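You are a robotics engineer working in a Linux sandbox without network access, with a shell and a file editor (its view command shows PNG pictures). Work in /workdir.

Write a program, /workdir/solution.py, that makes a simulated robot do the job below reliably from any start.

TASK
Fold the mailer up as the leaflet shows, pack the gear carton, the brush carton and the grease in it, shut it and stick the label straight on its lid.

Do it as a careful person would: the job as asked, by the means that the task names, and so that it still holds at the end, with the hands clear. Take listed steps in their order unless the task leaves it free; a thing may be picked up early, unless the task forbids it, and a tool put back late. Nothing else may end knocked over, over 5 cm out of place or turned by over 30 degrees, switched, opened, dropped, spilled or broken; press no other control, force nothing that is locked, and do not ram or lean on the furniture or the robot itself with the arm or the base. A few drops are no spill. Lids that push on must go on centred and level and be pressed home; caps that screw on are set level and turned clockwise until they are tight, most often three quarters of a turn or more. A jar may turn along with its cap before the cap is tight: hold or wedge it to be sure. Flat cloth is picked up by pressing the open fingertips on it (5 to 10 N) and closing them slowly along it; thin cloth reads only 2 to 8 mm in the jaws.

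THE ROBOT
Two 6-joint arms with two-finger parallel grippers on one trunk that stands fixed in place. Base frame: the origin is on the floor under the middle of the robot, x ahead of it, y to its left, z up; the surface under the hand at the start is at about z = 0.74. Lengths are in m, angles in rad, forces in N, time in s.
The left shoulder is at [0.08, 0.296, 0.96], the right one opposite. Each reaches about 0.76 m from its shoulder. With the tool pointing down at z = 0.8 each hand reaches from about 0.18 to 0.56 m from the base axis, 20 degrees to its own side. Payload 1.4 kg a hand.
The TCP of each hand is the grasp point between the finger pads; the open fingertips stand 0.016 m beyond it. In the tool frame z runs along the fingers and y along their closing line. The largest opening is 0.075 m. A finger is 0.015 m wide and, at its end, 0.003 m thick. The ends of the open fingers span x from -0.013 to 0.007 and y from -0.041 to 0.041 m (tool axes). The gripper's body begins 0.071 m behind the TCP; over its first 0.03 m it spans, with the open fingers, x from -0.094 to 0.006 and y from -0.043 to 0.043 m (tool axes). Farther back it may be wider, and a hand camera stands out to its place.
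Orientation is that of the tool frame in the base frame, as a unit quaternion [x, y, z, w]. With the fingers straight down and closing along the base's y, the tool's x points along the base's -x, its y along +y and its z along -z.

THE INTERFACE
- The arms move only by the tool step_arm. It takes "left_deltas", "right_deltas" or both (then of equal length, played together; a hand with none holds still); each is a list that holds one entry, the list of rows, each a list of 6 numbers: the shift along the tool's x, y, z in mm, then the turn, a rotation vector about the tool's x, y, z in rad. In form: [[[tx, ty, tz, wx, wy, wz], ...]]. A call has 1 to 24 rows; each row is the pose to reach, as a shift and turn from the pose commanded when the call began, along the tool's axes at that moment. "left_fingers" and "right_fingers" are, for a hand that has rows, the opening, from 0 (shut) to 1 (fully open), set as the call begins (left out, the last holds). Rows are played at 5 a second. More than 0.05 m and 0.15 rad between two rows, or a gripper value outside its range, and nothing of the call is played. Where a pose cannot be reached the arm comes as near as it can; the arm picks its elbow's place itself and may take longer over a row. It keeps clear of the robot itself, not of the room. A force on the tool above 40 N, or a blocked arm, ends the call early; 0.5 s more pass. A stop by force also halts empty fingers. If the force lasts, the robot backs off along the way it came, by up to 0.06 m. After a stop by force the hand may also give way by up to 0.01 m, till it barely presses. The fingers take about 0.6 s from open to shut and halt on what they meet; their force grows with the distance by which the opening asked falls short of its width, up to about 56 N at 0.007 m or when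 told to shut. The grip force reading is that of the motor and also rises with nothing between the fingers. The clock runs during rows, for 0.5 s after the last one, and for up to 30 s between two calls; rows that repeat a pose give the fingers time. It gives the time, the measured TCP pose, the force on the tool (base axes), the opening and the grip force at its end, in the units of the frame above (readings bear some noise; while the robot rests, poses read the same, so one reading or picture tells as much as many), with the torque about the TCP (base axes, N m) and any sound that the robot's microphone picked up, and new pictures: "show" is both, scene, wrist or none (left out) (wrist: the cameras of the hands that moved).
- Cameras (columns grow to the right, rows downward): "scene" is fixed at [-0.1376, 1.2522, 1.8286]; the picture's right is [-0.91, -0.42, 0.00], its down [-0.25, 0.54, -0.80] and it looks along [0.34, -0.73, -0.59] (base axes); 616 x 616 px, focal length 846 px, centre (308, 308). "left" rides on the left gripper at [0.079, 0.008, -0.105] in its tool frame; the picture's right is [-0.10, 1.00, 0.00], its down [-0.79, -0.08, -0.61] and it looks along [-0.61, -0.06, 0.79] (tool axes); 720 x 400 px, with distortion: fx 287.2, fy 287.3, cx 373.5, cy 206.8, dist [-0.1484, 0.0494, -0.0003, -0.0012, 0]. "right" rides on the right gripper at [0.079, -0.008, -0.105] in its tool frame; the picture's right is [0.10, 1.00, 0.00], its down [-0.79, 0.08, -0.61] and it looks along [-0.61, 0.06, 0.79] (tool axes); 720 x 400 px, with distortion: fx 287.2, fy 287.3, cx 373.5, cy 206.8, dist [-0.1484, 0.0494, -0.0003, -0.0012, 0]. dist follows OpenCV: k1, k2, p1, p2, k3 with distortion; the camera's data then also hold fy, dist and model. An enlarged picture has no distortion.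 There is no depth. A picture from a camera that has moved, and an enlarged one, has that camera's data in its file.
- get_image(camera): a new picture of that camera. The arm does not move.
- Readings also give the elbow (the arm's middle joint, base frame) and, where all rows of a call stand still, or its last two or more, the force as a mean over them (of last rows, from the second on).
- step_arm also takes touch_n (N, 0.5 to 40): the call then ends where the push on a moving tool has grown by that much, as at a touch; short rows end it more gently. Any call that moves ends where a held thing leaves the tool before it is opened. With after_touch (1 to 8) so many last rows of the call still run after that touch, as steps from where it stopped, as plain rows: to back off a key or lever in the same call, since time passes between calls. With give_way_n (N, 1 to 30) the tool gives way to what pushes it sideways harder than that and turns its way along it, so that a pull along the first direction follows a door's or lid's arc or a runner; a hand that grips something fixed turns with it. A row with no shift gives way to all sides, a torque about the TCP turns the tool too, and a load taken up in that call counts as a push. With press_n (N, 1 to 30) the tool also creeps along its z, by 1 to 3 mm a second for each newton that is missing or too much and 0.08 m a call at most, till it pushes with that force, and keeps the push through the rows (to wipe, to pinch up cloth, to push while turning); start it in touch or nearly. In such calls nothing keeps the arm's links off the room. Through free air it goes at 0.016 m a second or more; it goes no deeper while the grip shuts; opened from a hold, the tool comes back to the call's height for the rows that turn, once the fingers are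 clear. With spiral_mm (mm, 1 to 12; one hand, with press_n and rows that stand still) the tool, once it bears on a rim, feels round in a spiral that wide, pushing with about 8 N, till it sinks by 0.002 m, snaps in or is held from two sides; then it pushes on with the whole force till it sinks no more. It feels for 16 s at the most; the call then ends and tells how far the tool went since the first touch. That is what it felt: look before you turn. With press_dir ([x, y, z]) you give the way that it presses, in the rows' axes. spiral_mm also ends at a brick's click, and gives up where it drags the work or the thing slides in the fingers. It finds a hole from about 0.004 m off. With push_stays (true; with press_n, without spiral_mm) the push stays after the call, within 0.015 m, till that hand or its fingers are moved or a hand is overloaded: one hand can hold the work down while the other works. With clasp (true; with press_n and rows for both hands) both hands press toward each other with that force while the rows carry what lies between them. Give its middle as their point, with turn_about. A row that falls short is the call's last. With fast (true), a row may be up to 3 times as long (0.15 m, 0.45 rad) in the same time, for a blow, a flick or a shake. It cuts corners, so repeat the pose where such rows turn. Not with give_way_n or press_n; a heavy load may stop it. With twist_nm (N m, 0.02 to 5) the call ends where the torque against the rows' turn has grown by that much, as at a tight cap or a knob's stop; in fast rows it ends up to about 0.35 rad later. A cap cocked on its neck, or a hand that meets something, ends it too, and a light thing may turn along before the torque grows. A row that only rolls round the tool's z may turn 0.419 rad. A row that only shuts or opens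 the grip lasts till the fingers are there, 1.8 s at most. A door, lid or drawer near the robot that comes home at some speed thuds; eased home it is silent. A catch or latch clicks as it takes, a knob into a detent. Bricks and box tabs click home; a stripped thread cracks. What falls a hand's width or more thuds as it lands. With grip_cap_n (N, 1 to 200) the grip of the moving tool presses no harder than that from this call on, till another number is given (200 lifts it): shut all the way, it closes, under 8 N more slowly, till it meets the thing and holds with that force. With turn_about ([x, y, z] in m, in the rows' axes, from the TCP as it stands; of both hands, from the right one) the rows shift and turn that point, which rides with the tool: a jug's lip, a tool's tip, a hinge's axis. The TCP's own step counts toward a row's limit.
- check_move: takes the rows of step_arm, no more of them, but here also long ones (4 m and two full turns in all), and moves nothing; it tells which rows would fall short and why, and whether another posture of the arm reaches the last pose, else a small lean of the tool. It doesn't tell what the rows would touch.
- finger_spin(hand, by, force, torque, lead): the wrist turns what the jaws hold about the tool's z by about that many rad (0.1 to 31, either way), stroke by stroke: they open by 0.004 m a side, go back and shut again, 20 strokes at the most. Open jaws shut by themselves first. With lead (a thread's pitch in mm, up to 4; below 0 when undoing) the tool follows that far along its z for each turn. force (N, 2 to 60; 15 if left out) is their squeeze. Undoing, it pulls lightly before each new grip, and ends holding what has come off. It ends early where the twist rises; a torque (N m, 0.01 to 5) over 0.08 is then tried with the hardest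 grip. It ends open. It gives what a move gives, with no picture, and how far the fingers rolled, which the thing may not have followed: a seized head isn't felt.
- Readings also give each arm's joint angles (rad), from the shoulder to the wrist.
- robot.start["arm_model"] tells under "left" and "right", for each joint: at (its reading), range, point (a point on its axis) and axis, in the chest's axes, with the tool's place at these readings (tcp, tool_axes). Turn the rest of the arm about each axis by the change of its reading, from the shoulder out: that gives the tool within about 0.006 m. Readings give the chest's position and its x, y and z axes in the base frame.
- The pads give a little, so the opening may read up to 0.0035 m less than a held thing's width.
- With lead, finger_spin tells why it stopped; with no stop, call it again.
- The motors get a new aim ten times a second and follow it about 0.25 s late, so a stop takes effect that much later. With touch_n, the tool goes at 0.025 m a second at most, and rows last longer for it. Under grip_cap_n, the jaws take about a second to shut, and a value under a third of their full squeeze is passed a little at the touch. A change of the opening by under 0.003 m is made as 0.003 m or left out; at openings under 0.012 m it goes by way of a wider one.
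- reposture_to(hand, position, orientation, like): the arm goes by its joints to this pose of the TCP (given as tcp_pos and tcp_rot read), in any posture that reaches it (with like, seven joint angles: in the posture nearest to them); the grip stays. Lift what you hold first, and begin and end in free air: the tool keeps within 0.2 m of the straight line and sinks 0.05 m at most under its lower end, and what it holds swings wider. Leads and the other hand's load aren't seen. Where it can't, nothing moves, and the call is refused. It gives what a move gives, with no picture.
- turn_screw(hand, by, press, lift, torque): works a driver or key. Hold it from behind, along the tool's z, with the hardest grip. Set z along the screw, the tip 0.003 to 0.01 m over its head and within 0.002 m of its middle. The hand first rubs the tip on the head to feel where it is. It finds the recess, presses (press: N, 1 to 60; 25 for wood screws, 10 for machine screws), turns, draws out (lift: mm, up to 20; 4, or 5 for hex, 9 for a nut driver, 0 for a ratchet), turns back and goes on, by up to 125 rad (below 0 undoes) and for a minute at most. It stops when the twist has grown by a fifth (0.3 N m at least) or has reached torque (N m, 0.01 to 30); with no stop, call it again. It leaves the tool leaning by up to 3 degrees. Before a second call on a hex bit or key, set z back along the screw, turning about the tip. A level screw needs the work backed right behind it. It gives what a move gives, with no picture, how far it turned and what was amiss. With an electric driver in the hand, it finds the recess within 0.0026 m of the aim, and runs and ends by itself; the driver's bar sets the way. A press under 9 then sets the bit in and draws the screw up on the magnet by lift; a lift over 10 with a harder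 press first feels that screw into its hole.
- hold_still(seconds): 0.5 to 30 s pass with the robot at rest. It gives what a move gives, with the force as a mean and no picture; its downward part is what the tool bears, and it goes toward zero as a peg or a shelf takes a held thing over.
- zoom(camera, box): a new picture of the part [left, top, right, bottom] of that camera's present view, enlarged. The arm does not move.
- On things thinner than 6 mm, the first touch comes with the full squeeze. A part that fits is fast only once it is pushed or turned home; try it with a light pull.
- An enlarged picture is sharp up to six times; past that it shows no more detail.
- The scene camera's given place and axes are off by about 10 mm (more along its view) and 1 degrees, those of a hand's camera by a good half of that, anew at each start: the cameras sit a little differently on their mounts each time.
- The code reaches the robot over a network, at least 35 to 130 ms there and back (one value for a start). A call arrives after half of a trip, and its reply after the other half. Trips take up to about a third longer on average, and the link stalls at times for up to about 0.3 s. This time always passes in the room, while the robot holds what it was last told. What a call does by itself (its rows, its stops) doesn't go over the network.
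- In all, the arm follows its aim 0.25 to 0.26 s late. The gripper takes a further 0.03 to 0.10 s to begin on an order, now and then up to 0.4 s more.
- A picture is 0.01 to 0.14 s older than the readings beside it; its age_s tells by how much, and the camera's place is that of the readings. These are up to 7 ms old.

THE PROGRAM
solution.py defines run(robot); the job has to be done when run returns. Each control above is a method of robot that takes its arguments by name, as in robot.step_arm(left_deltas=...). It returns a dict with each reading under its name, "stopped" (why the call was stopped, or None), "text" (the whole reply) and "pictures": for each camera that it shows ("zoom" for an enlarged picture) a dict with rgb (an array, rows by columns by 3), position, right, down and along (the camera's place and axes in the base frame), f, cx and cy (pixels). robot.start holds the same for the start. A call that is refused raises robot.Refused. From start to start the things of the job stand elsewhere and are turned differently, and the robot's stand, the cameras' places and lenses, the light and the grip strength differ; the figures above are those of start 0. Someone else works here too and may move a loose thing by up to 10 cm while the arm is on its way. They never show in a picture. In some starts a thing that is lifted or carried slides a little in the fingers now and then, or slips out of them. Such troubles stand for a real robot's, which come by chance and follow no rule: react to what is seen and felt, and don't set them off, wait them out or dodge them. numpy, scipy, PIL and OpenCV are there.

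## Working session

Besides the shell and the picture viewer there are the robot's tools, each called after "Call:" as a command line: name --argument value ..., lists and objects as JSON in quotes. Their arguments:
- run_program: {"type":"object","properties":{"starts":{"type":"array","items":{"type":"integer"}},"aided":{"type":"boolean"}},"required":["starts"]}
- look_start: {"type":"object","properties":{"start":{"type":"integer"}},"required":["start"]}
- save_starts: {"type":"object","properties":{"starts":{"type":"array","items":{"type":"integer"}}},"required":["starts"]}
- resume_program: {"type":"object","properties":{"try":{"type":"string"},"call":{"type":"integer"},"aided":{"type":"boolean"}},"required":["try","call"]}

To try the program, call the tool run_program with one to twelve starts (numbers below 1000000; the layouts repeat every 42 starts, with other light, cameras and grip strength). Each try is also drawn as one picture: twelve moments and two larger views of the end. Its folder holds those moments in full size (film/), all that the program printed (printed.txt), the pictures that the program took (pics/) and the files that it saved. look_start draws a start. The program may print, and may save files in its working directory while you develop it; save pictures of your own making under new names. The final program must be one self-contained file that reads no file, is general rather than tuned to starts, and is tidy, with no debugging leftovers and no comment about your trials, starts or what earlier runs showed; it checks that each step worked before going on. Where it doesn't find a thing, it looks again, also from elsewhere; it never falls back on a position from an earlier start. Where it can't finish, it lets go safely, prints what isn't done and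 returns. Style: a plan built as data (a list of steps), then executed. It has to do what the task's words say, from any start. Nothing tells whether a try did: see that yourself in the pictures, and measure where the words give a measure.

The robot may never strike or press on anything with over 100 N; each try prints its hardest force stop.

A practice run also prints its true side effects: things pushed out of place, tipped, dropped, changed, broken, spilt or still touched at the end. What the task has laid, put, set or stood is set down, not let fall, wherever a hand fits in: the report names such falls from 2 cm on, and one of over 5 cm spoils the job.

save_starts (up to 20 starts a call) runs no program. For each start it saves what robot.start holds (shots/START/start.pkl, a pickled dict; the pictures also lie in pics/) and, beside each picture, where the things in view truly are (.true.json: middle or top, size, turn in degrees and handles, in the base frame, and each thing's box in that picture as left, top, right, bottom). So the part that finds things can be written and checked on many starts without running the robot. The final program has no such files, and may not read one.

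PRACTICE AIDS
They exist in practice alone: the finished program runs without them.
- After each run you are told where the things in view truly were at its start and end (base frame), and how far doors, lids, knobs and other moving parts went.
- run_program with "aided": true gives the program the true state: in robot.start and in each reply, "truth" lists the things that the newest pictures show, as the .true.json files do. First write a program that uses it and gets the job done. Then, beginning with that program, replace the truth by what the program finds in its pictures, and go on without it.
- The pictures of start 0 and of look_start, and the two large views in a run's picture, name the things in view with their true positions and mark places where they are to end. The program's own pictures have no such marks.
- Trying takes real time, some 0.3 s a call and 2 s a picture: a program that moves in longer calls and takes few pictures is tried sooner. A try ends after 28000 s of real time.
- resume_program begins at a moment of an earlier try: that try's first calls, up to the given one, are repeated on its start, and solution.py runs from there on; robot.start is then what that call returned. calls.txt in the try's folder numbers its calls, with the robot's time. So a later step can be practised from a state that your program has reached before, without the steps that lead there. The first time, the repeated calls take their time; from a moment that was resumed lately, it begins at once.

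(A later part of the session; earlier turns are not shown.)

```bash
cd /workdir; cat dev/harness.py; cat dev/truth.py | head -80
```

```text
import sys,types,time,io,traceback,hashlib
SINGLES=['FLOOR_PIN','FLAP_PIN','WALL_PINCH','TUCK_PINCH','BACKSTOP','CLASP','NO_PUSH','NO_LOAD']
def _singles(): return {**{n:globals()[n] for n in SINGLES},'B0':BRIDGES[0],'B1':BRIDGES[1]}
class Pk(pickle.Pickler):
    def persistent_id(s,o):
        if isinstance(o,Spy): return 'spy'
        if isinstance(o,(type,types.FunctionType)) and globals().get(o.__name__) is o: return 'g:'+o.__name__
        for n,v in s.singles.items():
            if v is o: return n
class Upk(pickle.Unpickler):
    def persistent_load(s,k): return globals().get('SPY') if k=='spy' else globals()[k[2:]] if k[:2]=='g:' else _singles()[k]
def dump(o,path):
    with open(path,'wb') as f: p=Pk(f); p.singles=_singles(); p.dump(o)
def load(path): return Upk(open(path,'rb')).load()
def say(*a):
    with open('log.txt','a') as f: print(*a,file=f)
def short(k): return ''.join(w[0] for w in k.split()) if ' ' in k else k
def fmt(v,d=0): return '['+' '.join(f'{x:.{d}f}' for x in v)+']'
class Spy:
    def __init__(s,robot,n=0):
        s._r=robot; s.n=n; s.start=robot.start; s.Refused=robot.Refused; s.truth={}; s.pics=0; s.seen(robot.start)
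    def seen(s,r):
        s.now={t['name']:t for t in r.get('truth',[])}; s.truth.update(s.now); s.t=r.get('t',getattr(s,'t',0))
    def __getattr__(s,name):
        def call(**kw):
            if time.time()-T0>REAL_LIMIT: raise KeyboardInterrupt
            r=getattr(s._r,name)(**kw); s.n+=1; s.seen(r); s.pics+=name in('zoom','get_image')
            if r.get('stopped'): say('   !!',s.n,r['stopped'][:90])
            for line in r['text'].split('\n'):
                if 'sound' in line or 'heard' in line or 'click' in line or 'thud' in line or 'reach' in line: say('   >>',s.n,line[:120])
            return r
        return call
    def angles(s): return {NAMES[k]:t['now'] for k,t in s.truth.items() if k in NAMES}
def tbox(job,th=None):
    th=SPY.truth if th is None else th
    if 'mailer' not in th: return None
    keep={n:t for n,t in SPY.now.items() if n=='mailer' or NAMES.get(n) in('front','back','left outer','right outer')}
    T=true_box(keep) if len(keep)>=3 and 'mailer' in keep else flat_pose(*th['mailer']['centre'][:2],th['mailer']['yaw']*DEG,0.7414)
    T=getattr(job,'gauge',np.eye(4))@T; T[2,3]=BENCH+CARD/2; return T
def pos(T): return fmt([T[0,3]*1e3,T[1,3]*1e3,wrap(heading(T)+np.pi/2)/DEG])
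def off(A,B): D=inverse(A)@B; return fmt(np.r_[D[:2,3]*1e3,heading(D)/DEG],1)
def wrap_method(cls,name,before=None,after=None):
    old=getattr(cls,name)
    def new(s,*a,**k):
        if before: before(s,*a,**k)
        r=old(s,*a,**k)
        if after: after(s,r,*a,**k)
        return r
    setattr(cls,name,new)
_rs=Arm.resync
def rs(a):
    if hasattr(a,'q_aim') and sys._getframe(1).f_code.co_name=='fly': say('   desync',a.name,fmt((a.q-a.q_aim)*1e3))
    _rs(a)
Arm.resync=rs
def tag_view(rig,view,*a,**k): view.call=SPY.n; view.truth=dict(SPY.now)
wrap_method(Rig,'look',after=tag_view); wrap_method(Rig,'zoom',after=tag_view)
EXPECT={}
def angle_text(a,ref=None):
    return ' '.join(f'{short(k)}={v:.0f}' for k,v in a.items() if abs(v-EXPECT.get(k,0))>1.5)
def log_verify(job,name,move,tip,push):
    if 'DRY' in globals(): return
    a=job.rig.arms[name]; B=job.room.box; t=''
    if SPY.now:
        now={NAMES[k]:v['now'] for k,v in SPY.now.items() if k in NAMES}; t=angle_text(now); EXPECT.update({k:v for k,v in now.items() if abs(v-EXPECT.get(k,0))>1.5})
        if 'mailer' in SPY.now: t+=' box'+off(B,tbox(job))+(f" tilt {SPY.now['mailer'].get('tilt')}" if SPY.now['mailer'].get('tilt') else '')
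    say('     .',SPY.n,name[0].upper(),fmt(apply(inverse(B),a.tip[:3,3])*1e3+[0,0,1.4]),'m'+fmt(B[:3,:3].T@(a.aim-a.tip)[:3,3]*1e3),'F'+fmt(B[:3,:3].T@a.force),f'w{a.width*1e3:.1f}',t)
wrap_method(Job,'verify',before=log_verify)
def record(job,kind,views,**more):
    if 'DRY' in globals(): return
    rec=dict(kind=kind,n=SPY.n,views=[dict(call=v.call,camera=v.camera,frame=v.frame,truth=v.truth) for v in views],box=job.room.box,angles=dict(job.room.angles),
        balls={h:job.pilot.bulk(h)[0] for h in HANDS},tips={h:a.tip for h,a in job.rig.arms.items()},widths={h:a.width for h,a in job.rig.arms.items()},
        tbox=tbox(job),tangles=SPY.angles(),gauge=getattr(job,'gauge',None),holders=job.holders,phase=PHASE[0],items={k:v.frame for k,v in job.room.items.items()},label=job.room.label,**more)
    with open('records.pkl','ab') as f: pickle.dump(rec,f)
PHASE=['']
_measure=Job.measure
class FakeFit:
    def unseen(s,c): return []
def measure(job,sightings,creases=()):
    if 'DRY' in globals(): return FakeFit()
    views=[s.view for s in sightings]
    record(job,'measure',views,creases=list(creases),locked=set(job.locked),vballs=[s.balls for s in sightings],doubts=[s.doubt for s in sightings]); before=job.room.box
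    t0=time.process_time(); fit=_measure(job,sightings,creases); text=f'{time.process_time()-t0:.1f}s '
    text+=f'sc {fit.score:.0f} ag {fit.agreement:.2f} '+''.join(f'?{short(k)} ' for k in fit.unseen(creases)) if fit else 'UNSOUND '
    if SPY.truth:
        ta=SPY.angles(); text+='err'+off(tbox(job),job.room.box)+' '+' '.join(f'{short(k)}={v:.0f}({ta[k]:.0f})' for k,v in job.room.angles.items() if k in ta and (abs(v-ta[k])>4 or k in creases))
    else: text+=' '.join(f'{short(k)}={v:.0f}' for k,v in job.room.angles.items() if k in creases)
    say('   measure',[v.call for v in views],pos(job.room.box),'moved'+off(before,job.room.box),text)
    return fit
Job.measure=measure
def log_locate(job,r,item):
    t=SPY.truth.get(item); say('   located',item,item in job.packed,t and hasattr(job,'gauge') and fmt(apply(inverse(tbox(job)),apply(job.gauge,t['centre']))*1e3),t and t.get('tilt'))
wrap_method(Job,'locate',after=log_locate)
_sol=Stick.seen_on_lid
def sol(job):
    r=_sol(job); say('   on lid',None if r is None else off(np.eye(4),r),SPY.n); return r
Stick.seen_on_lid=staticmethod(sol)
def describe(grip): return f"{grip.cast.worker[0].upper()}{grip.cast.side:+d} {type(grip.hold).__name__ if grip.hold else '-'}"
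def log_route(f,r):
    say(f'   route {time.process_time()-f.t0:.1f}s from',pos(f.job.room.box))
    for ph,st in list(zip(f.plan,f.stops))[:ROUTE_LINES[0]]: say('       ',ph.title[:30].ljust(30),describe(st.grip),pos(st.box),f'{st.rehearsal.margins(f.job.room,st.box[None])[0]*1e3:.0f}',[describe(l.grip)+f' {len(l.boxes)}' for l in st.legs] or '')
    ROUTE_LINES[0]=3
ROUTE_LINES=[20]
wrap_method(Foreman,'route',before=lambda f:setattr(f,'t0',time.process_time()),after=log_route)
def checkpoint(f):
    title=f.plan[0].title
    if title!=PHASE[0]:
        PHASE[0]=title; say(f'## {title} | call {SPY.n} t {SPY.t:.0f} pics {SPY.pics} cpu {time.process_time():.0f} real {time.time()-T0:.0f}')
        if STOP_AT and title.startswith(STOP_AT): raise KeyboardInterrupt
        if 'DRY' not in globals() and SAVE:
            for st in f.stops:
                for r in [st.rehearsal]+[l.rehearsal for l in st.legs]: r.fields={}
            rp=f.job.rig.reply; f.job.rig.reply=None; dump((f.job,f.stops,len(f.plan),SPY.n,SPY.truth),f'ck_{SPY.n}.pkl'); f.job.rig.reply=rp
wrap_method(Foreman,'arrive',before=checkpoint)
wrap_method(Job,'take',before=lambda j,g:g!=j.grip and g.hold and say('  take',describe(g),SPY.n))
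wrap_method(Job,'carry',before=lambda j,l:say('  carry to',pos(l.boxes[-1]),SPY.n))
wrap_method(Job,'set_aside',before=lambda j,n,*a:say('  set aside',n,SPY.n),after=lambda j,r,n,*a:say('  put at',pos(j.room.items[n].frame)))
wrap_method(Job,'feel',after=lambda j,r,*a:say('   felt',fmt(r[:3,3]*1e3,1),SPY.n))
_jf=Arm.joints_for
def jf(s,tip,near):
    q,m=_jf(s,tip,near)
    if m<0.03: say('   reach',s.name,round(m,3),fmt(q,2),'near',fmt(near,2),'ideal',fmt(s.linkage.joints(tip[None])[0],2),'err',fmt(s.errors[:6],2))
    return q,m
Arm.joints_for=jf
wrap_method(Job,'let_go',before=lambda j:say('  let go',SPY.n))
def log_notice(j,r,name,view):
    t=view.truth.get(name); T=j.room.label@pose([0,0.04,0]) if name=='label' and r else j.room.items[name].frame if r else None
    say('   notice',name,view.call,r and pos(T),off(j.gauge@flat_pose(*t['centre'][:2],t['yaw']*DEG),T) if r and t and hasattr(j,'gauge') else '')
wrap_method(Job,'notice',after=log_notice)
for c_ in(Fold,Pack,Stick): wrap_method(c_,'perform',before=lambda s,j,g,a:say('  do',getattr(getattr(s,'script',None),'__name__',getattr(s,'item','label')),getattr(s,'fixed','') or '',describe(g),'try',a,SPY.n))
_print=print
def print(*a,**k):
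    if 'file' in k: return _print(*a,**k)
    say('!!!!',*a); _print(str(a[0])[:120]); SETBACKS[0]-=1
    if SETBACKS[0]<=0: raise KeyboardInterrupt
_get_ready=get_ready
def get_ready(job):
    if RESUME: return
    key=hashlib.md5(np.array(SPY.start['pictures']['scene']['position']).tobytes()).hexdigest()[:8]+'.pkl' if CACHE else ''
    if CACHE and os.path.exists('/workdir/dev/cache/'+key):
        old=load('/workdir/dev/cache/'+key)
        for h,a in job.rig.arms.items(): a.mount=old.rig.arms[h].mount; a.set_errors(old.rig.arms[h].errors); a.resync()
        job.survey.__dict__.update({**old.survey.__dict__,'arms':job.rig.arms}); job.room.__dict__.update({**old.room.__dict__,'arms':job.rig.arms})
        job.pilot.ceiling=BENCH+0.06
        for h in HANDS: job.park(h)
        job.pilot.ceiling=BENCH; job.look('scene')
    else:
        _get_ready(job)
        if CACHE: rp=job.rig.reply; job.rig.reply=None; dump(job,'cache_'+key); job.rig.reply=rp
    if SPY.truth: job.gauge=job.room.box@inverse(true_box(SPY.truth)); say('gauge',off(true_box(SPY.truth),job.room.box))
    r=job.room; say('edge',round(r.edge,3),'leaflet',pos(r.leaflet.frame),r.leaflet.size.round(2),'pinch',label_pinch_for(r))
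_run=run; _Job=Job; _Foreman=Foreman; RESUME=None; STOP_AT=None; SAVE=True; CK=None
def find_ck(st):
    import glob
    for f in sorted(glob.glob('/workdir/runs/*/ck_*.pkl'),reverse=True):
        n=f.split('ck_')[1][:-4]; c=os.path.dirname(f)+'/calls.txt'
        t=[float(l.split()[1]) for l in open(c) if l.split()[0]==n] if os.path.exists(c) else []
        if t and abs(t[0]-st['t'])<0.11:
            r=load(f); job=r[0]; say('resumed',f)
            for s in('left','right'):
                if s+' outer' in job.locked: job.locked|={s+' front ear',s+' back ear'}; job.room.angles={**job.room.angles,s+' front ear':90,s+' back ear':90}
            return r
    raise Exception('no checkpoint at t=%s'%st['t'])
def run(robot):
    global SPY,T0,RESUME
    SPY=Spy(robot); T0=time.time()
    if robot.start['t']>0:
        job,stops,count,SPY.n,truth=RESUME=find_ck(robot.start); SPY.truth={**truth,**SPY.truth}; job.rig.reply=robot.start
        for a in job.rig.arms.values(): a.set_errors(a.errors); a.unsure=False
        job.packing_cast=getattr(job,'packing_cast',None)
        for r in [r for st in stops for r in [st.rehearsal]+[l.rehearsal for l in st.legs]]: r.shots=[s if len(s)==5 else (s[0],{n:NO_PUSH for n in s[0]})+tuple(s[1:]) for s in r.shots]
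        for h,a in job.rig.arms.items(): assert np.abs(a.read[:3,3]-robot.start[h+'_tcp_pos']).max()<0.002 or 'text' in robot.start,'wrong call'
        _Job.__new__=staticmethod(lambda cls,*a:job); _Job.__init__=lambda s,r:None
        def init(s,job,plan): s.job,s.plan,s.stops=job,list(plan)[-count:],(stops if KEEP_ROUTE else [])
        _Foreman.__init__=init
    try: _run(SPY)
    except KeyboardInterrupt: pass
    except Exception: say(traceback.format_exc()); raise
    finally: say(f'## end call {SPY.n} t {SPY.t:.0f} pics {SPY.pics} cpu {time.process_time():.0f} real {time.time()-T0:.0f}')
KEEP_ROUTE=True; CACHE=False; REAL_LIMIT=1e9; SETBACKS=[99]

import json,pickle,os
np.set_printoptions(precision=2,suppress=True,linewidth=200)
def true_things(s):
    th={}
    for c in ['scene','left','right']:
        for t in json.load(open(f'/workdir/shots/{s%42}/pics/000_{c}.true.json'))['things']: th[t['name']]=t
    return th
NAMES={'mailer front wall':'front','mailer back wall':'back','mailer lid':'lid','mailer tuck flap':'tuck'}
for s_ in('left','right'):
    for a_,b_ in(('front ear',)*2,('back ear',)*2,('outer wall','outer'),('wall top','top'),('inner wall','inner'),('lid wing','wing')): NAMES[f'mailer {s_} {a_}']=f'{s_} {b_}'
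PIV={'front':(0,-56.5),'back':(0,56.5),'lid':(0,114.5),'tuck':(0,224.2)}
for g_,s_ in((1,'right'),(-1,'left')):
    for n_,p_ in {'front ear':(90,-86.2),'back ear':(90,86.15),'outer':(93.2,0),'top':(151.3,0),'inner':(158.1,0),'wing':(82.2,167.7)}.items(): PIV[s_+' '+n_]=(g_*p_[0],p_[1])
def true_box(th):
    A=[(0,0)];B=[th['mailer']['centre'][:2]]
    for n,t in th.items():
        if n in NAMES: A.append(PIV[NAMES[n]]);B.append(t['pivot'][:2])
    A=np.array(A)*MM;B=np.array(B); a=A-A.mean(0);b=B-B.mean(0)
    yaw=np.arctan2((a[:,0]*b[:,1]-a[:,1]*b[:,0]).sum(),(a*b).sum())
    T=flat_pose(0,0,yaw,0.7414); T[:2,3]=B.mean(0)-T[:2,:2]@A.mean(0); return T
def draw_rim(view,frame,S=2):
    im=cv2.resize(view.rgb[...,::-1],None,fx=S,fy=S,interpolation=cv2.INTER_CUBIC)
    for p in view.project(RIM_POINTS,frame):
        if np.isfinite(p).all() and abs(p).max()<3000: cv2.circle(im,tuple(np.round(((p+.5)*S-.5)*16).astype(int)),12,(255,0,255),-1,cv2.LINE_AA,4)
    return im
```

```bash
cd /workdir; cat src/d_arm.py | sed -n 1,310p
```

```text
# ---------------------------------------------------------------- the arms and their errors
# The motors' readings miss the real hand by millimetres and degrees. Each arm gets a model of that:
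# joint offsets, sag, small shifts of each joint's axis and of the camera, fitted to pictures of the blank.

TIP = pose([-0.001, 0, 0.016])
DEG = np.pi / 180
ERROR_MEAN = np.r_[np.zeros(6), np.array([0, 0.03, 0.015, 0.28, 0.46, 0]) * DEG,
                   0, 0, -0.002, 0, -0.85 * DEG, 0, np.zeros(36)]
ERROR_SPREAD = np.r_[0.01, 0.01, 0.012, 0.06, 0.035, 0.045, np.array([1e-3, 0.02, 0.02, 0.06, 0.08, 1e-3]) * DEG,
                     0.014, 0.005, 0.003, 0.004, 0.005, 0.01,
                     np.ravel([[shift * MM] * 3 + [6e-4] * 3 for shift in (0.3, 1.8, 2.2, 0.5, 0.6)]),
                     [0.0045] * 3, [0.004] * 3]
PLAY = np.array([0, 0, 0, 0.1, 0.07, 0]) * DEG
STIFFNESS = np.array([80.0, 80, 80, 10, 10, 10])
FRICTION = np.array([0.13, 0.23, 0.18, 0.1, 0.25, 0.18]) * DEG
NO_PUSH = np.zeros(3)


class Failed(Exception):
    """A step did not work out."""


class Arm:
    def __init__(self, name, start):
        self.name = name
        self.side = 1 if name == "left" else -1
        chest = pose(start["chest position"], turn(rotvec(np.array(start["chest axes"]).T)))
        self.chain = Chain(start["arm_model"][name], chest)
        self.real = Chain(start["arm_model"][name], chest)
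        self.linkage = Linkage(self.chain)
        self.take_reading(start)
        self.mount = inverse(self.read) @ View(start["pictures"][name]).frame
        self.set_errors(ERROR_MEAN.copy())
        self.resync()
        self.unsure = False

    def take_reading(self, reply):
        rotation = Rotation.from_quat(reply[self.name + "_tcp_rot"]).as_matrix()
        self.read = pose(reply[self.name + "_tcp_pos"], rotation)
        self.q = self.chain.solve(self.read, np.array(reply[self.name + "_joint angles"])[self.chain.used])[0]
        self.width = reply[self.name + "_gripper_width"]

    def resync(self):
        """Take the present pose for the commanded one."""
        self.q_command, self.lead = self.q, np.zeros(6)
        self.orders = self.read, self.q, self.q, self.lead, self.tip, NO_PUSH

    @property
    def orders(self):
        return self.command, self.q_command, self.q_aim, self.lead, self.aim, self.push

    @orders.setter
    def orders(self, orders):
        self.command, self.q_command, self.q_aim, self.lead, self.aim, self.push = orders

    def set_errors(self, errors):
        self.errors = errors
        frame = np.eye(4)
        for k, (point, axis) in enumerate(zip(self.chain.point, self.chain.axis)):
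            frame = frame @ pose(point) @ nudge(errors[12 + 6 * k:18 + 6 * k]) @ pose(-point)
            self.real.point[k], self.real.axis[k] = apply(frame, point), frame[:3, :3] @ axis
            if k == 0:
                self.linkage.stray = frame
            frame = frame @ hinge(point, axis, errors[k])
        self.real.tool = frame @ self.chain.tool @ TIP
        self.camera = inverse(TIP) @ self.mount @ nudge(errors[-6:])

    def weight_torques(self, q):
        tool, points, axes = self.chain.forward(q)
        centres = [(points[k] + points[k + 1]) / 2 for k in (1, 2, 3)] + [points[5], apply(tool, [-0.04, 0, -0.1])]
        torques = np.zeros(6)
        for k, (centre, mass) in enumerate(zip(centres, (1.2, 1.0, 0.45, 0.4, 0.7)), 2):
            lever = centre - points[:k]
            torques[:k] -= 9.81 * mass * (axes[:k, 0] * lever[:, 1] - axes[:k, 1] * lever[:, 0])
        return torques

    def sag(self, q):
        torques = self.weight_torques(q)
        return self.errors[6:12] * torques + PLAY * np.tanh(torques / 0.05)

    def tip_at(self, q):
        """Real pose of the fingertips' middle for these joint readings."""
        return self.real.forward(q + self.sag(q))[0]

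    @property
    def strain(self):
        """The joints' torques against what the hand touches."""
        return STIFFNESS * (self.q_command - self.lead - self.q)

    @property
    def tip(self):
        return self.tip_at(self.q - self.errors[6:12] * self.strain)

    @property
    def posture(self):
        """The real joint angles."""
        return self.q + self.errors[:6] + self.sag(self.q)

    def levers(self, q):
        """Joint torques for each newton at the fingertips."""
        tool, points, axes = self.chain.forward(q)
        return np.cross(axes, apply(tool, TIP[:3, 3]) - points)

    @property
    def force(self):
        """The force with which the fingertips push, from the joints' give."""
        weights = 1 / (STIFFNESS * FRICTION.clip(0.2 * DEG))
        return np.linalg.lstsq(self.levers(self.q) * weights[:, None], self.strain * weights, rcond=None)[0]

    def joints_for(self, tip, near):
        """Joint readings that bring the real fingertips to this pose, and their margin to the joints' ends."""
        q, margin = self.real.solve(tip, near)
        return q - self.sag(q), margin

    def order(self, q, push):
        """The next orders, the tool pose to command first, leading the joints by their friction and by their give under the push."""
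        self.lead = np.clip(self.lead + 2 * (q - self.q_aim), -FRICTION, FRICTION)
        self.q_aim, self.aim, self.push = q, self.tip_at(q), push
        self.q_command = q + self.lead + (1 / STIFFNESS + self.errors[6:12]) * (self.levers(q) @ push)
        self.command = self.chain.forward(self.q_command)[0]
        return self.orders

    def camera_model(self, q):
        """The real camera pose, with its derivatives (in its own axes) by the errors and by the joints."""
        tip, points, axes = self.real.forward(q + self.sag(q))
        frame = tip @ self.camera
        back, lever = frame[:3, :3].T, frame[:3, 3] - points
        joints = np.vstack([back @ np.cross(axes, lever).T, back @ axes.T])
        columns = [joints, joints * self.weight_torques(q)]
        link = np.eye(3)
        for k in range(6):
            columns.append(np.block([[back @ link, back @ np.cross(link.T, lever[k]).T],
                                     [np.zeros((3, 3)), back @ link]]))
            link = turn(axes[k] * (q[k] - self.chain.at[k] + self.errors[k])) @ link
        return frame, np.hstack(columns + [np.eye(6)]), joints


class Survey:
    """Fits both arms' errors, the scene camera's pose and the blank's places to all sightings of the flat blank."""

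    def __init__(self, arms, scene_frame):
        self.arms, self.given = arms, scene_frame
        self.scene_error = np.zeros(6)
        self.places, self.sightings = [], []

    @property
    def scene(self):
        return self.given @ nudge(self.scene_error)

    def blank(self, index=-1):
        return flat_pose(*self.places[index], BENCH + CARD / 2)

    def new_place(self, frame):
        self.places.append(np.r_[frame[:2, 3], heading(frame)])

    def add(self, camera, in_box, covariance):
        q = self.arms[camera].q.copy() if camera in HANDS else None
        self.sightings.append((camera, q, len(self.places) - 1, in_box, covariance))

    def solve(self, rounds=3):
        n = len(ERROR_MEAN)
        slots = {"left": slice(0, n), "right": slice(n, 2 * n), "scene": slice(2 * n, 2 * n + 6)}
        spread = np.r_[ERROR_SPREAD, ERROR_SPREAD, [0.01] * 3, [0.012] * 3, np.ones(3 * len(self.places))]
        for _ in range(rounds):
            x = np.r_[self.arms["left"].errors, self.arms["right"].errors, self.scene_error, np.ravel(self.places)]
            normal = np.diag(spread ** -2)
            pull = normal @ (np.r_[ERROR_MEAN, ERROR_MEAN, np.zeros(6), np.ravel(self.places)] - x)
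            for camera, q, place, in_box, covariance in self.sightings:
                jacobian = np.zeros((6, len(x)))
                noise = covariance + np.diag([3e-4] * 3 + [6e-4] * 3) ** 2
                if camera == "scene":
                    frame, jacobian[:, slots[camera]] = self.scene, np.eye(6)
                else:
                    frame, jacobian[:, slots[camera]], joints = self.arms[camera].camera_model(q)
                    noise = noise + (joints * (np.array([1.6, 0.4, 0.1, 0.7, 0.4, 0.3]) * 1e-3) ** 2) @ joints.T
                blank, back = self.blank(place), frame[:3, :3].T
                first = 2 * n + 6 + 3 * place
                jacobian[:3, first:first + 2] = -back[:, :2]
                jacobian[:, first + 2] = -np.r_[back @ np.cross(UP, frame[:3, 3] - blank[:3, 3]), back @ UP]
                error = twist(inverse(frame) @ blank @ in_box)
                weight = np.linalg.inv(noise)
                if len(self.sightings) > 8 and np.linalg.norm(error[:3]) < 0.015:
                    weight /= 1 + error @ weight @ error / 40
                normal += jacobian.T @ weight @ jacobian
                pull += jacobian.T @ weight @ error
            x += np.linalg.solve(normal, pull)
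            for name in HANDS:
                self.arms[name].set_errors(x[slots[name]])
            self.scene_error, self.places = x[slots["scene"]], list(x[2 * n + 6:].reshape(-1, 3))
        self.covariance = np.linalg.inv(normal)
        for arm in self.arms.values():
            arm.aim = arm.tip_at(arm.q_aim)


def tool_axes(facing, lean=0.0, towards=0.0):
    """Fingers down with the camera looking to the heading facing, then the tips leant out to a heading (degrees)."""
    upright = turn(UP * facing * DEG) @ np.diag([-1.0, 1.0, -1.0])
    return turn(np.array([np.sin(towards * DEG), -np.cos(towards * DEG), 0]) * lean * DEG) @ upright


def waypoints(path):
    """A path as a list of (pose, push)."""
    return [point if isinstance(point, tuple) else (point, NO_PUSH)
            for point in (path if isinstance(path, list) else [path])]


class Rig:
    """The robot, driven by real fingertip poses."""

    def __init__(self, robot):
        self.robot = robot
        self.arms = {name: Arm(name, robot.start) for name in HANDS}
        self.reply, self.clicks = robot.start, 0

    def note(self, reply):
        self.reply = reply
        self.clicks += reply["text"].count("click")
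        for arm in self.arms.values():
            arm.take_reading(reply)
        return reply

    def look(self, camera):
        return View(self.robot.get_image(camera=camera)["pictures"][camera])

    def zoom(self, camera, box):
        return View(self.robot.zoom(camera=camera, box=[int(v) for v in box])["pictures"]["zoom"])

    def rows(self, paths, pace):
        """Each hand's joints and push, row by row, with a pause at sharp corners, which the arms would cut."""
        paths = {name: waypoints(path) for name, path in paths.items()}
        last = {name: (self.arms[name].aim, self.arms[name].push) for name in paths}
        joints = {name: self.arms[name].q_aim for name in paths}
        rows, speeds = [], {name: np.zeros(3) for name in paths}
        for k in range(max(len(path) for path in paths.values())):
            goal = {name: path[min(k, len(path) - 1)] for name, path in paths.items()}
            count = 1
            for name in paths:
                step = twist(inverse(last[name][0]) @ goal[name][0])
                needs = (np.linalg.norm(step[:3]) / pace, np.linalg.norm(step[3:]) / min(0.11, 10 * pace),
                         np.linalg.norm(goal[name][1] - last[name][1]) / 2.5)
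                count = max(count, int(np.ceil(max(needs) - 0.05)))
            before, speeds = speeds, {name: (goal[name][0] - last[name][0])[:3, 3] / count for name in paths}
            if any(np.linalg.norm(old) > 0.011 and old @ new < 0.7 * np.linalg.norm(old) * np.linalg.norm(new)
                   for old, new in zip(before.values(), speeds.values())):
                rows.append(rows[-1])
            for share in np.arange(1, count + 1) / count:
                row = {}
                for name in paths:
                    (a, push_a), (b, push_b) = last[name], goal[name]
                    joints[name], margin = self.arms[name].joints_for(blend(a, b, share), joints[name])
                    if margin < 0.03:
                        raise Failed(f"the {name} hand can't reach {np.round(b[:3, 3], 3)}")
                    row[name] = joints[name], push_a + share * (push_b - push_a)
                rows.append(row)
            last = goal
        return rows

    def move(self, paths, pace=0.03, fingers=None, rest=1, carrying=False, **options):
        """Follow lists of fingertip poses, each with a push if need be, at pace metres a row.
        Card that brushes both fingers passes for a held thing; unless carrying, its leaving stops nothing."""
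        rows, brushes = self.rows(paths, pace), 4
        rows += [rows[-1]] * rest
        for name, width in (fingers or {}).items():
            options[name + "_fingers"] = float(np.clip(width / 0.075, 0, 1))
        while rows:
            size = int(np.ceil(len(rows) / np.ceil(len(rows) / 24)))
            orders = {name: [self.arms[name].orders] + [self.arms[name].order(*row[name]) for row in rows[:size]] for name in paths}
            for name, (first, *others) in orders.items():
                deltas = [twist(inverse(first[0]) @ order[0]) for order in others]
                options[name + "_deltas"] = [np.round(np.array(deltas) / [MM, MM, MM, 1, 1, 1], 5).tolist()]
            reply = self.note(self.robot.step_arm(**options))
            stop, short = reply["stopped"], dict(re.findall(r"(\w+) hand out of reach.*?row (\d+)", reply["text"]))
            for arm in self.arms.values():
                arm.unsure |= bool(stop or short)
            if short and not stop:
                for name in paths:
                    self.arms[name].orders = orders[name][min(map(int, short.values())) - (name in short)]
                if any(np.abs(self.arms[name].q_aim - q).max() > 0.02 for name, (q, _) in rows[-1].items()):
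                    raise Failed(f"the {min(short)} hand fell short of its path")
                break
            if stop:
                idle = {name: (arm.aim, arm.push) for name, arm in self.arms.items() if name not in paths}
                for arm in self.arms.values():
                    arm.resync()
                row = re.search(r"row (\d+)", stop)
                if carrying or not row or "left the tool" not in stop or not brushes:
                    raise Failed(stop)
                size, brushes = max(int(row.group(1)) - 1, 0), brushes - 1
                goal = {name: (self.arms[name].tip_at(q), push) for name, (q, push) in rows[size].items()}
                self.move({**goal, **idle}, 0.02, rest=0)
            rows = rows[size:]
        return reply

    def wait(self, seconds):
        self.note(self.robot.hold_still(seconds=seconds))

    def settle(self, name, target, push):
        """Bring a hand onto the target in spite of the joints' friction: along its push, if it has one."""
        arm = self.arms[name]
        for _ in range(3):
            miss = (target - arm.tip)[:3, 3]
            if push.any():
                miss = unit(push) * np.clip(miss @ unit(push), -0.006, 0.006)
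            if np.linalg.norm(miss) < 0.8 * MM:
                break
            self.move({name: (pose(arm.aim[:3, 3] + miss, target[:3, :3]), push)}, 0.007)
```

```bash
cd /workdir; cat src/a_math.py | head -60; cat src/l_fit.py; cat dev/dry.py
```

```text
import re
from collections import namedtuple
from contextlib import suppress
from copy import copy
from functools import partial
from itertools import product
from itertools import combinations

import cv2
import numpy as np
from scipy.ndimage import minimum_filter
from scipy.spatial.transform import Rotation

MM = 1e-3
HANDS = ("left", "right")
UP = np.array([0.0, 0.0, 1.0])
BENCH = 0.74


def other_hand(name):
    return HANDS[1 - HANDS.index(name)]


# ---------------------------------------------------------------- poses

def turn(vector):
    """Rotation matrix of a rotation vector."""
    return cv2.Rodrigues(np.asarray(vector, float))[0]


def rotvec(matrix):
    return Rotation.from_matrix(matrix).as_rotvec()


def pose(position=(0, 0, 0), rotation=None):
    out = np.eye(4)
    out[:3, 3] = position
    if rotation is not None:
        out[:3, :3] = rotation
    return out


def inverse(frame):
    return pose(-frame[:3, :3].T @ frame[:3, 3], frame[:3, :3].T)


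def apply(frame, points):
    return np.asarray(points, float) @ frame[:3, :3].T + frame[:3, 3]


def nudge(six):
    """Pose made of a shift and a rotation vector."""
    return pose(six[:3], turn(six[3:]))


def twist(frame):
    return np.r_[frame[:3, 3], rotvec(frame[:3, :3])]


def hinge(point, axis, angle):


# ---------------------------------------------------------------- measuring the half-folded mailer

def _panel_edges(spacing=5.0):
    """Points all round every panel of the flat pattern: the panel's number, the point, the edge's direction."""
    samples = [_edge_samples(outline, spacing) for *_, outline in PANELS.values()]
    points, normals = (np.pad(np.vstack(part), ((0, 0), (0, 1))) for part in zip(*samples))
    return np.repeat(np.arange(len(PANELS)), [len(p) for p, _ in samples]), points * MM, np.cross(UP, normals)


def _swings(crease, panel):
    return panel is not None and (panel == crease or _swings(crease, PANELS[panel][0]))


EDGE_PANELS, EDGE_POINTS, EDGE_WAYS = _panel_edges()
SWINGS = np.array([[_swings(crease, panel) for panel in PANELS] for crease in CREASES])
HINGES = np.array([[np.r_[PANELS[crease][1], 0] * MM, np.r_[PANELS[crease][2], 0]] for crease in CREASES])

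# The edges that a picture should show. Where the card ends against something else, the normal points out of it.
Edges = namedtuple("Edges", "panels points pixels normals outline scale")


class Sighting:
    """A picture of the mailer, with the balls of the arms as they then stood."""

    def __init__(self, view, balls, doubt):
        self.view, self.doubt = view, doubt
        eye = view.frame[:3, 3]
        self.balls = balls[np.linalg.norm(balls[:, :3] - eye, axis=1) > balls[:, 3] + 0.015] - [0, 0, 0, 0.002]
        rgb = view.smooth
        light = np.log(rgb[..., 0] + rgb[..., 1] + 40)
        gy, gx = np.gradient(light)
        self.tensor = cv2.GaussianBlur(np.dstack([gx * gx, 2 * gx * gy, gy * gy]), (0, 0), 1.1)
        dark = (rgb.max(-1) < 95) & (np.ptp(rgb, axis=-1) < 0.16 * rgb.max(-1) + 4)
        dark = cv2.morphologyEx(dark.astype(np.uint8), cv2.MORPH_OPEN, np.ones((5, 5), np.uint8)) > 0
        self.layers = np.dstack([rgb[..., 0] - rgb[..., 1], is_card(rgb), is_bench(rgb) & ~dark, dark]).astype(np.float32)

    def edges(self, box, stack, chosen):
        """The chosen edge points that lie in the open, for the mailer at this pose."""
        view, camera = self.view, inverse(box) @ self.view.frame
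        eye, frames = camera[:3, 3], stack[EDGE_PANELS[chosen]]
        points = np.einsum("nij,nj->ni", frames[:, :3, :3], EDGE_POINTS[chosen]) + frames[:, :3, 3]
        ways = np.einsum("nij,nj->ni", frames[:, :3, :3], EDGE_WAYS[chosen])
        across = np.cross(unit(points - eye), ways)
        keep = view.holds(view.project(points, camera), 4) & (np.linalg.norm(across, axis=1) > 0.3)
        keep &= card_hits(stack, eye, points)[1] > -2.5 * MM
        keep[keep] = ~balls_hide(self.balls[None], view.frame[None, :3, 3], apply(box, points[keep]))[0]
        panels, points, ways, across, faces = EDGE_PANELS[chosen][keep], points[keep], ways[keep], unit(across[keep]), frames[keep, :3, 2]
        beside = points + np.array([1.5, 4, -1.5, -4])[:, None, None] * MM * across
        hit, behind = (part.reshape(4, -1) for part in card_hits(stack, eye, beside.reshape(-1, 3)))
        side = (hit[:2] < 0).all(0) * 1.0 - ((hit[2:] < 0).all(0) & (hit[:2] >= 0).any(0))
        bend = np.abs((stack[hit[0], :3, 2] * stack[hit[2], :3, 2]).sum(1))
        step = np.abs((behind[0] - behind[2]) * (unit(points - eye) * faces).sum(1))
        inner = (hit >= 0).all(0) & (hit[0] != hit[2]) & ((bend < 0.85) | (step > 0.008))
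        across *= np.where(side < 0, -1, 1)[:, None]
        points += (np.abs(side) * np.sign((faces * across).sum(1)) * CARD / 2)[:, None] * faces
        pixels, ahead, out = view.project(points + MM * np.array([0 * ways, ways, across]), camera)
        normals = unit((ahead - pixels) @ [[0, 1], [-1, 0]])
        scale = ((out - pixels) * normals).sum(1)
        keep = ((side != 0) | inner) & np.isfinite(scale)
        return Edges(*(part[keep] for part in (panels, points, pixels, normals * np.sign(scale)[:, None], side != 0, np.abs(scale))))

    def match(self, edges, reach):
        """For each edge point: how many pixels off the picture shows the edge, how clearly, and its vote on the model."""
        if not len(edges.points):
            return np.zeros((3, 0))
        steps = np.arange(-reach - 3, reach + 3.01, 0.5)
        grid = (edges.pixels[:, None] + steps[:, None] * edges.normals[:, None]).astype(np.float32)
        tint, card, bench, dark = np.moveaxis(cv2.remap(self.layers, grid, None, cv2.INTER_LINEAR, None, cv2.BORDER_REPLICATE), -1, 0)
        x, y = edges.normals.T
        energy = np.einsum("nsk,kn->ns", cv2.remap(self.tensor, grid, None, cv2.INTER_LINEAR), [x * x, x * y, y * y])
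        cardless = 1 - np.maximum(card[:, 10:-2], card[:, 12:]) - dark[:, 10:-2]
        ends = (tint[:, 4:-8] - tint[:, 8:-4]).clip(0) / 22 * (np.maximum(card[:, :-12], card[:, 3:-9]) > 0.4) * (cardless > 0.4)
        folds = np.sqrt(energy[:, 6:-6].clip(0)) / 0.045 * (np.minimum(card[:, :-12], card[:, 12:]) > 0.4)
        strength = np.where(edges.outline[:, None], ends, folds)
        before, here, after = strength[:, :-2], strength[:, 1:-1], strength[:, 2:]
        peaks = np.minimum(here, 1.3) * (here >= before) * (here >= after) * (1 - 0.5 * (steps[7:-7] / reach) ** 2)
        k, best, middle = np.arange(len(peaks)), peaks.argmax(1), len(steps) // 2
        offset = steps[7:-7][best] + 0.25 * ((before - after) / np.minimum(before - 2 * here + after, -1e-3))[k, best].clip(-1, 1)
        clarity = peaks[k, best].clip(0, 1)
        hidden = (dark[:, [0, middle, -1]].max(1) > 0.5) | (card[:, 0] + bench[:, 0] < 0.3)
        vote = np.where(edges.outline, clarity - 0.45, 0.6 * (clarity - 0.5))
        return offset, clarity, np.where(bench[:, 0] > 0.5, -1.0, np.where(hidden, vote.clip(0), vote))

    def cover(self, points):
        """For sets of points in the base frame: how many of each set show as card, less those that show as bench."""
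        grid = np.nan_to_num(self.view.project(points), nan=-99).astype(np.float32)
        return cv2.remap(cv2.GaussianBlur(self.layers[..., 1] - self.layers[..., 2], (0, 0), 2), grid, None, cv2.INTER_LINEAR).sum(1)


def likely_places(sightings, box, angles, count=3):
    """Poses of the mailer near this one at which it best covers the card in the pictures."""
    points = np.vstack([apply(frame, CARD_POINTS[name]) for name, frame in panel_frames(angles).items()])[::17]
    shifts = np.arange(-0.12, 0.121, 0.01)
    places = np.array(list(product(shifts, shifts, np.arange(-42, 43, 6) * DEG))) + [*box[:2, 3], heading(box)]
    boxes = flat_poses(places)
    spread = points @ boxes[:, :3, :3].swapaxes(1, 2) + boxes[:, None, :3, 3]
    worth = sum(sighting.cover(spread) for sighting in sightings)
    for _ in range(count):
        best = worth.argmax()
        yield boxes[best]
        worth[np.abs((places - places[best]) / [0.025, 0.025, 10 * DEG]).max(1) < 1] = -np.inf


class MailerFit:
    """The mailer's pose and crease angles, fitted to the edges in some pictures.
    Loose creases may be at any angle, locked ones are known, and the rest is probably as expected."""

    def __init__(self, sightings, box, angles, loose=(), locked=()):
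        self.sightings, self.box, self.angles = sightings, box, {crease: angles.get(crease, 0.0) for crease in CREASES}
        self.expected, self.offsets = dict(self.angles), np.zeros((len(sightings), 6))
        self.leeway = np.array([0.5 if crease in locked else 8.0 if crease in loose else 4.0 for crease in CREASES])
        free = [crease for crease in CREASES if crease not in locked and "top" not in crease]
        loose = [crease for crease in free if crease in loose]
        self.refine((14, 9, 5), self.fixed_by(loose), 0.4)
        for k, crease in enumerate(loose):
            self.scan(crease, self.fixed_by(loose[k + 1:]))
        self.refine((8, 5, 3), self.fixed_by(()))
        for _ in range(4):
            self.tally()
            doubted = [crease for crease in free if self.against[crease] > 6 + 0.3 * self.support[crease]]
            if not doubted:
                break
            before = self.score, self.box, dict(self.angles), dict(self.expected), self.offsets
            free.remove(doubted[0])
            self.scan(doubted[0], self.fixed_by(()))
            self.refine((6, 3), self.fixed_by(()))
            if self.tally() < before[0]:
                _, self.box, self.angles, self.expected, self.offsets = before
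        self.refine((3,), self.fixed_by(()))
        self.tally()

    @staticmethod
    def fixed_by(creases):
        """The panels that none of these creases swings."""
        return ~SWINGS[[crease in creases for crease in CREASES]].any(0)

    @property
    def flat(self):
        return flat_pose(*self.box[:2, 3], heading(self.box), BENCH + CARD / 2)

    @property
    def sound(self):
        return self.score > 45 and self.agreement > 0.68 - 0.0003 * self.score

    def unseen(self, creases):
        """Those of the creases whose angle rests on too little of the pictures."""
        return [crease for crease in creases if self.support[crease] < 5 and "top" not in crease and "inner" not in crease]

    def votes(self, angles, chosen, reach):
        """The panel and the vote of each chosen edge point that shows."""
        stack = panel_stack(angles)
        edges = [sighting.edges(self.box @ nudge(offset), stack, chosen) for sighting, offset in zip(self.sightings, self.offsets)]
        return (np.concatenate([part.panels for part in edges]),
                np.concatenate([sighting.match(part, reach)[2] for sighting, part in zip(self.sightings, edges)]))

    def tally(self):
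        """Add up the votes for and against what each crease swings; returns their sum over the whole mailer."""
        panels, votes = self.votes(self.angles, np.ones(len(EDGE_PANELS), bool), 2)
        swung = SWINGS[:, panels]
        self.support, self.against = (dict(zip(CREASES, swung @ part.clip(0))) for part in (votes, -votes))
        self.score, self.agreement = votes.sum(), votes.clip(0).sum() / max(np.abs(votes).sum(), 1)
        return self.score

    def scan(self, crease, panels):
        """Try a crease at all angles, judging by those of these panels that it swings."""
        chosen = (panels & SWINGS[CREASES.index(crease)])[EDGE_PANELS]
        chosen[np.flatnonzero(chosen)[::2]] = chosen.sum() < 120
        if "inner" in crease:
            tried = [{crease: 0.55 * roll, PANELS[crease][0]: 0.45 * roll} for roll in range(-6, 190, 4)]
        else:
            tried = [{crease: angle} for angle in range(-12, 125, 2 if crease == "back" else 3)]
        worth = [self.votes({**self.angles, **change}, chosen, 4)[1].sum() + 2 * (abs(change[crease] - self.expected[crease]) < 12)
                 for change in tried]
        self.angles.update(tried[np.argmax(worth)])
        self.expected.update(tried[np.argmax(worth)])
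        self.refine((5,), panels)

    def refine(self, reaches, panels, give=1.0):
        """Gauss-Newton steps on the edges of these panels. Each picture may see the mailer a little offset."""
        chosen, count = panels[EDGE_PANELS], len(CREASES)
        doubts = [sighting.doubt * np.repeat([MM, 0.2 * DEG], 3) for sighting in self.sightings]
        firmness = np.concatenate([give * self.leeway, [0.02, 0.02, 0.5 * MM, 0.4 * DEG, 0.4 * DEG, 0.1], *doubts]) ** -2.0
        for reach in reaches:
            stack = panel_stack(self.angles)
            rows, misses, weights, noise = map(np.concatenate, zip(*(self.equations(k, stack, chosen, reach)
                                                                     for k in range(len(self.sightings)))))
            now = np.r_[[self.angles[crease] - self.expected[crease] for crease in CREASES],
                        twist(inverse(self.flat) @ self.box), self.offsets.ravel()]
            step = np.zeros(len(now))
            for _ in range(4):
                weighted = rows.T * weights / (1 + ((misses - rows @ step) / np.maximum(noise, reach / 4)) ** 2) ** 2
                step = np.linalg.solve(weighted @ rows + np.diag(firmness), weighted @ misses - firmness * now)
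            self.angles = {crease: self.angles[crease] + change for crease, change in zip(CREASES, step)}
            self.box, self.offsets = self.box @ nudge(step[count:count + 6]), self.offsets + step[count + 6:].reshape(-1, 6)

    def equations(self, k, stack, chosen, reach):
        """For picture k: how each edge point moves with the unknowns, how far it is off, its weight and its noise."""
        sighting, box, count = self.sightings[k], self.box @ nudge(self.offsets[k]), len(CREASES)
        edges = sighting.edges(box, stack, chosen)
        miss, clarity, _ = sighting.match(edges, reach)
        moved = sighting.view.project(edges.points + np.eye(3)[:, None] * MM, inverse(box) @ sighting.view.frame)
        slope = np.nan_to_num(((moved - edges.pixels) * edges.normals).sum(-1).T / MM)
        torque = np.cross(edges.points, slope)
        origins, axes = np.einsum("cij,ckj->kci", stack[1:, :3, :3], HINGES)
        rows = np.zeros((len(miss), count + 6 + self.offsets.size))
        rows[:, :count] = (torque @ axes.T + slope @ np.cross(origins + stack[1:, :3, 3], axes).T) * SWINGS.T[edges.panels] * DEG
        rows[:, count:count + 6] = rows[:, count + 6 + 6 * k:count + 12 + 6 * k] = np.c_[slope, torque]
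        noise = np.hypot(0.5, 0.5 * edges.scale) * np.where(edges.outline, 1, 1.7)
        return rows, miss, (clarity - 0.3).clip(0) / (2 * noise) ** 2, noise
"""kinematic dry run: python3 dev/dry.py START"""
import os,sys; os.environ['OMP_NUM_THREADS']='1'; os.environ['OPENBLAS_NUM_THREADS']='1'
N=int(sys.argv[1]); os.makedirs(f'/tmp/dry/{N}',exist_ok=True); os.chdir(f'/tmp/dry/{N}')
if os.path.exists('log.txt'): os.remove('log.txt')
exec(open('/workdir/dev/rooms.py').read())
exec(compile(open('/workdir/dev/harness.py').read(),'harness','exec'))
ROOM,BLANK,LABEL=true_room(N)
class Fake:
    class Refused(Exception): pass
    def __init__(s,n):
        s.start=pickle.load(open(f'/workdir/shots/{n}/start.pkl','rb'))
        s.r={k:v for k,v in s.start.items() if k!='pictures'}; s.r['text']=''; s.r['pictures']={}; s.r['stopped']=None
        s.arms={h:Arm(h,s.start) for h in HANDS}; s.T={h:a.read for h,a in s.arms.items()}; s.q={h:a.q for h,a in s.arms.items()}
    def step_arm(s,**k):
        for h in s.T:
            if h+'_deltas' in k:
                rows=np.array(k[h+'_deltas'][0]); assert len(rows)<=24; T0=s.T[h]
                for d in rows:
                    T=T0@nudge(d*[1e-3,1e-3,1e-3,1,1,1]); e=twist(inverse(s.T[h])@T)
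                    assert np.linalg.norm(e[:3])<0.05 and np.linalg.norm(e[3:])<0.15,e
                    s.T[h]=T; s.q[h],m=s.arms[h].chain.solve(T,s.q[h])
                    if m<0.02: say('   joint margin',h,m)
                a=JOB.rig.arms[h]; T=a.chain.forward(a.q_aim)[0]
                s.r[h+'_tcp_pos']=T[:3,3].tolist(); s.r[h+'_tcp_rot']=Rotation.from_matrix(T[:3,:3]).as_quat().tolist(); s.r[h+'_joint angles']=np.insert(a.q_aim,2,0).tolist()
                if h+'_fingers' in k: s.r[h+'_gripper_width']=k[h+'_fingers']*0.075
        s.r['t']+=len(rows)*0.2+0.6
        return dict(s.r)
    def hold_still(s,seconds): s.r['t']+=seconds; return dict(s.r)
    def get_image(s,camera): return dict(text='',pictures={camera:s.start['pictures'][camera]})
    def zoom(s,camera,box): return dict(text='',pictures={'zoom':s.start['pictures'][camera]})
DRY=1
def _get_ready(job):
    global JOB; JOB=job; r=job.room; r.box=BLANK; r.edge,r.leaflet,r.items,r.feeder,r.label=ROOM.edge,ROOM.leaflet,dict(ROOM.items),ROOM.feeder,LABEL
    for h in HANDS: job.park(h)
Job.notice=lambda j,n,v:not(n=='label' and j.rig.arms[LABELLER].tip[2,3]>0.88 and np.linalg.norm((j.rig.arms[LABELLER].tip-j.room.label)[:2,3])<0.08 and TAKEN)
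TAKEN=[]; _tl=Job.play
def play(j,moves,frame=None):
    _tl(j,moves,frame)
    if frame is j.room.label: TAKEN.append(1)
    if any(m.clicks for m in moves): j.rig.clicks+=2
Job.play=play
Job.verify=lambda *a:None; Job.feel=lambda *a:np.eye(4); Job.sightings=lambda j,*v:[]
def cp(job,item): job.look_at(PACKER,apply(job.room.box,BOX_INSIDE[::23]),0.2,0.3); job.packed.add(item)
Job.locate=cp
Stick.seen_on_lid=staticmethod(lambda j:np.eye(4) if TAKEN else None)
if len(sys.argv)>2: exec(sys.argv[2])
run(Fake(N))
```

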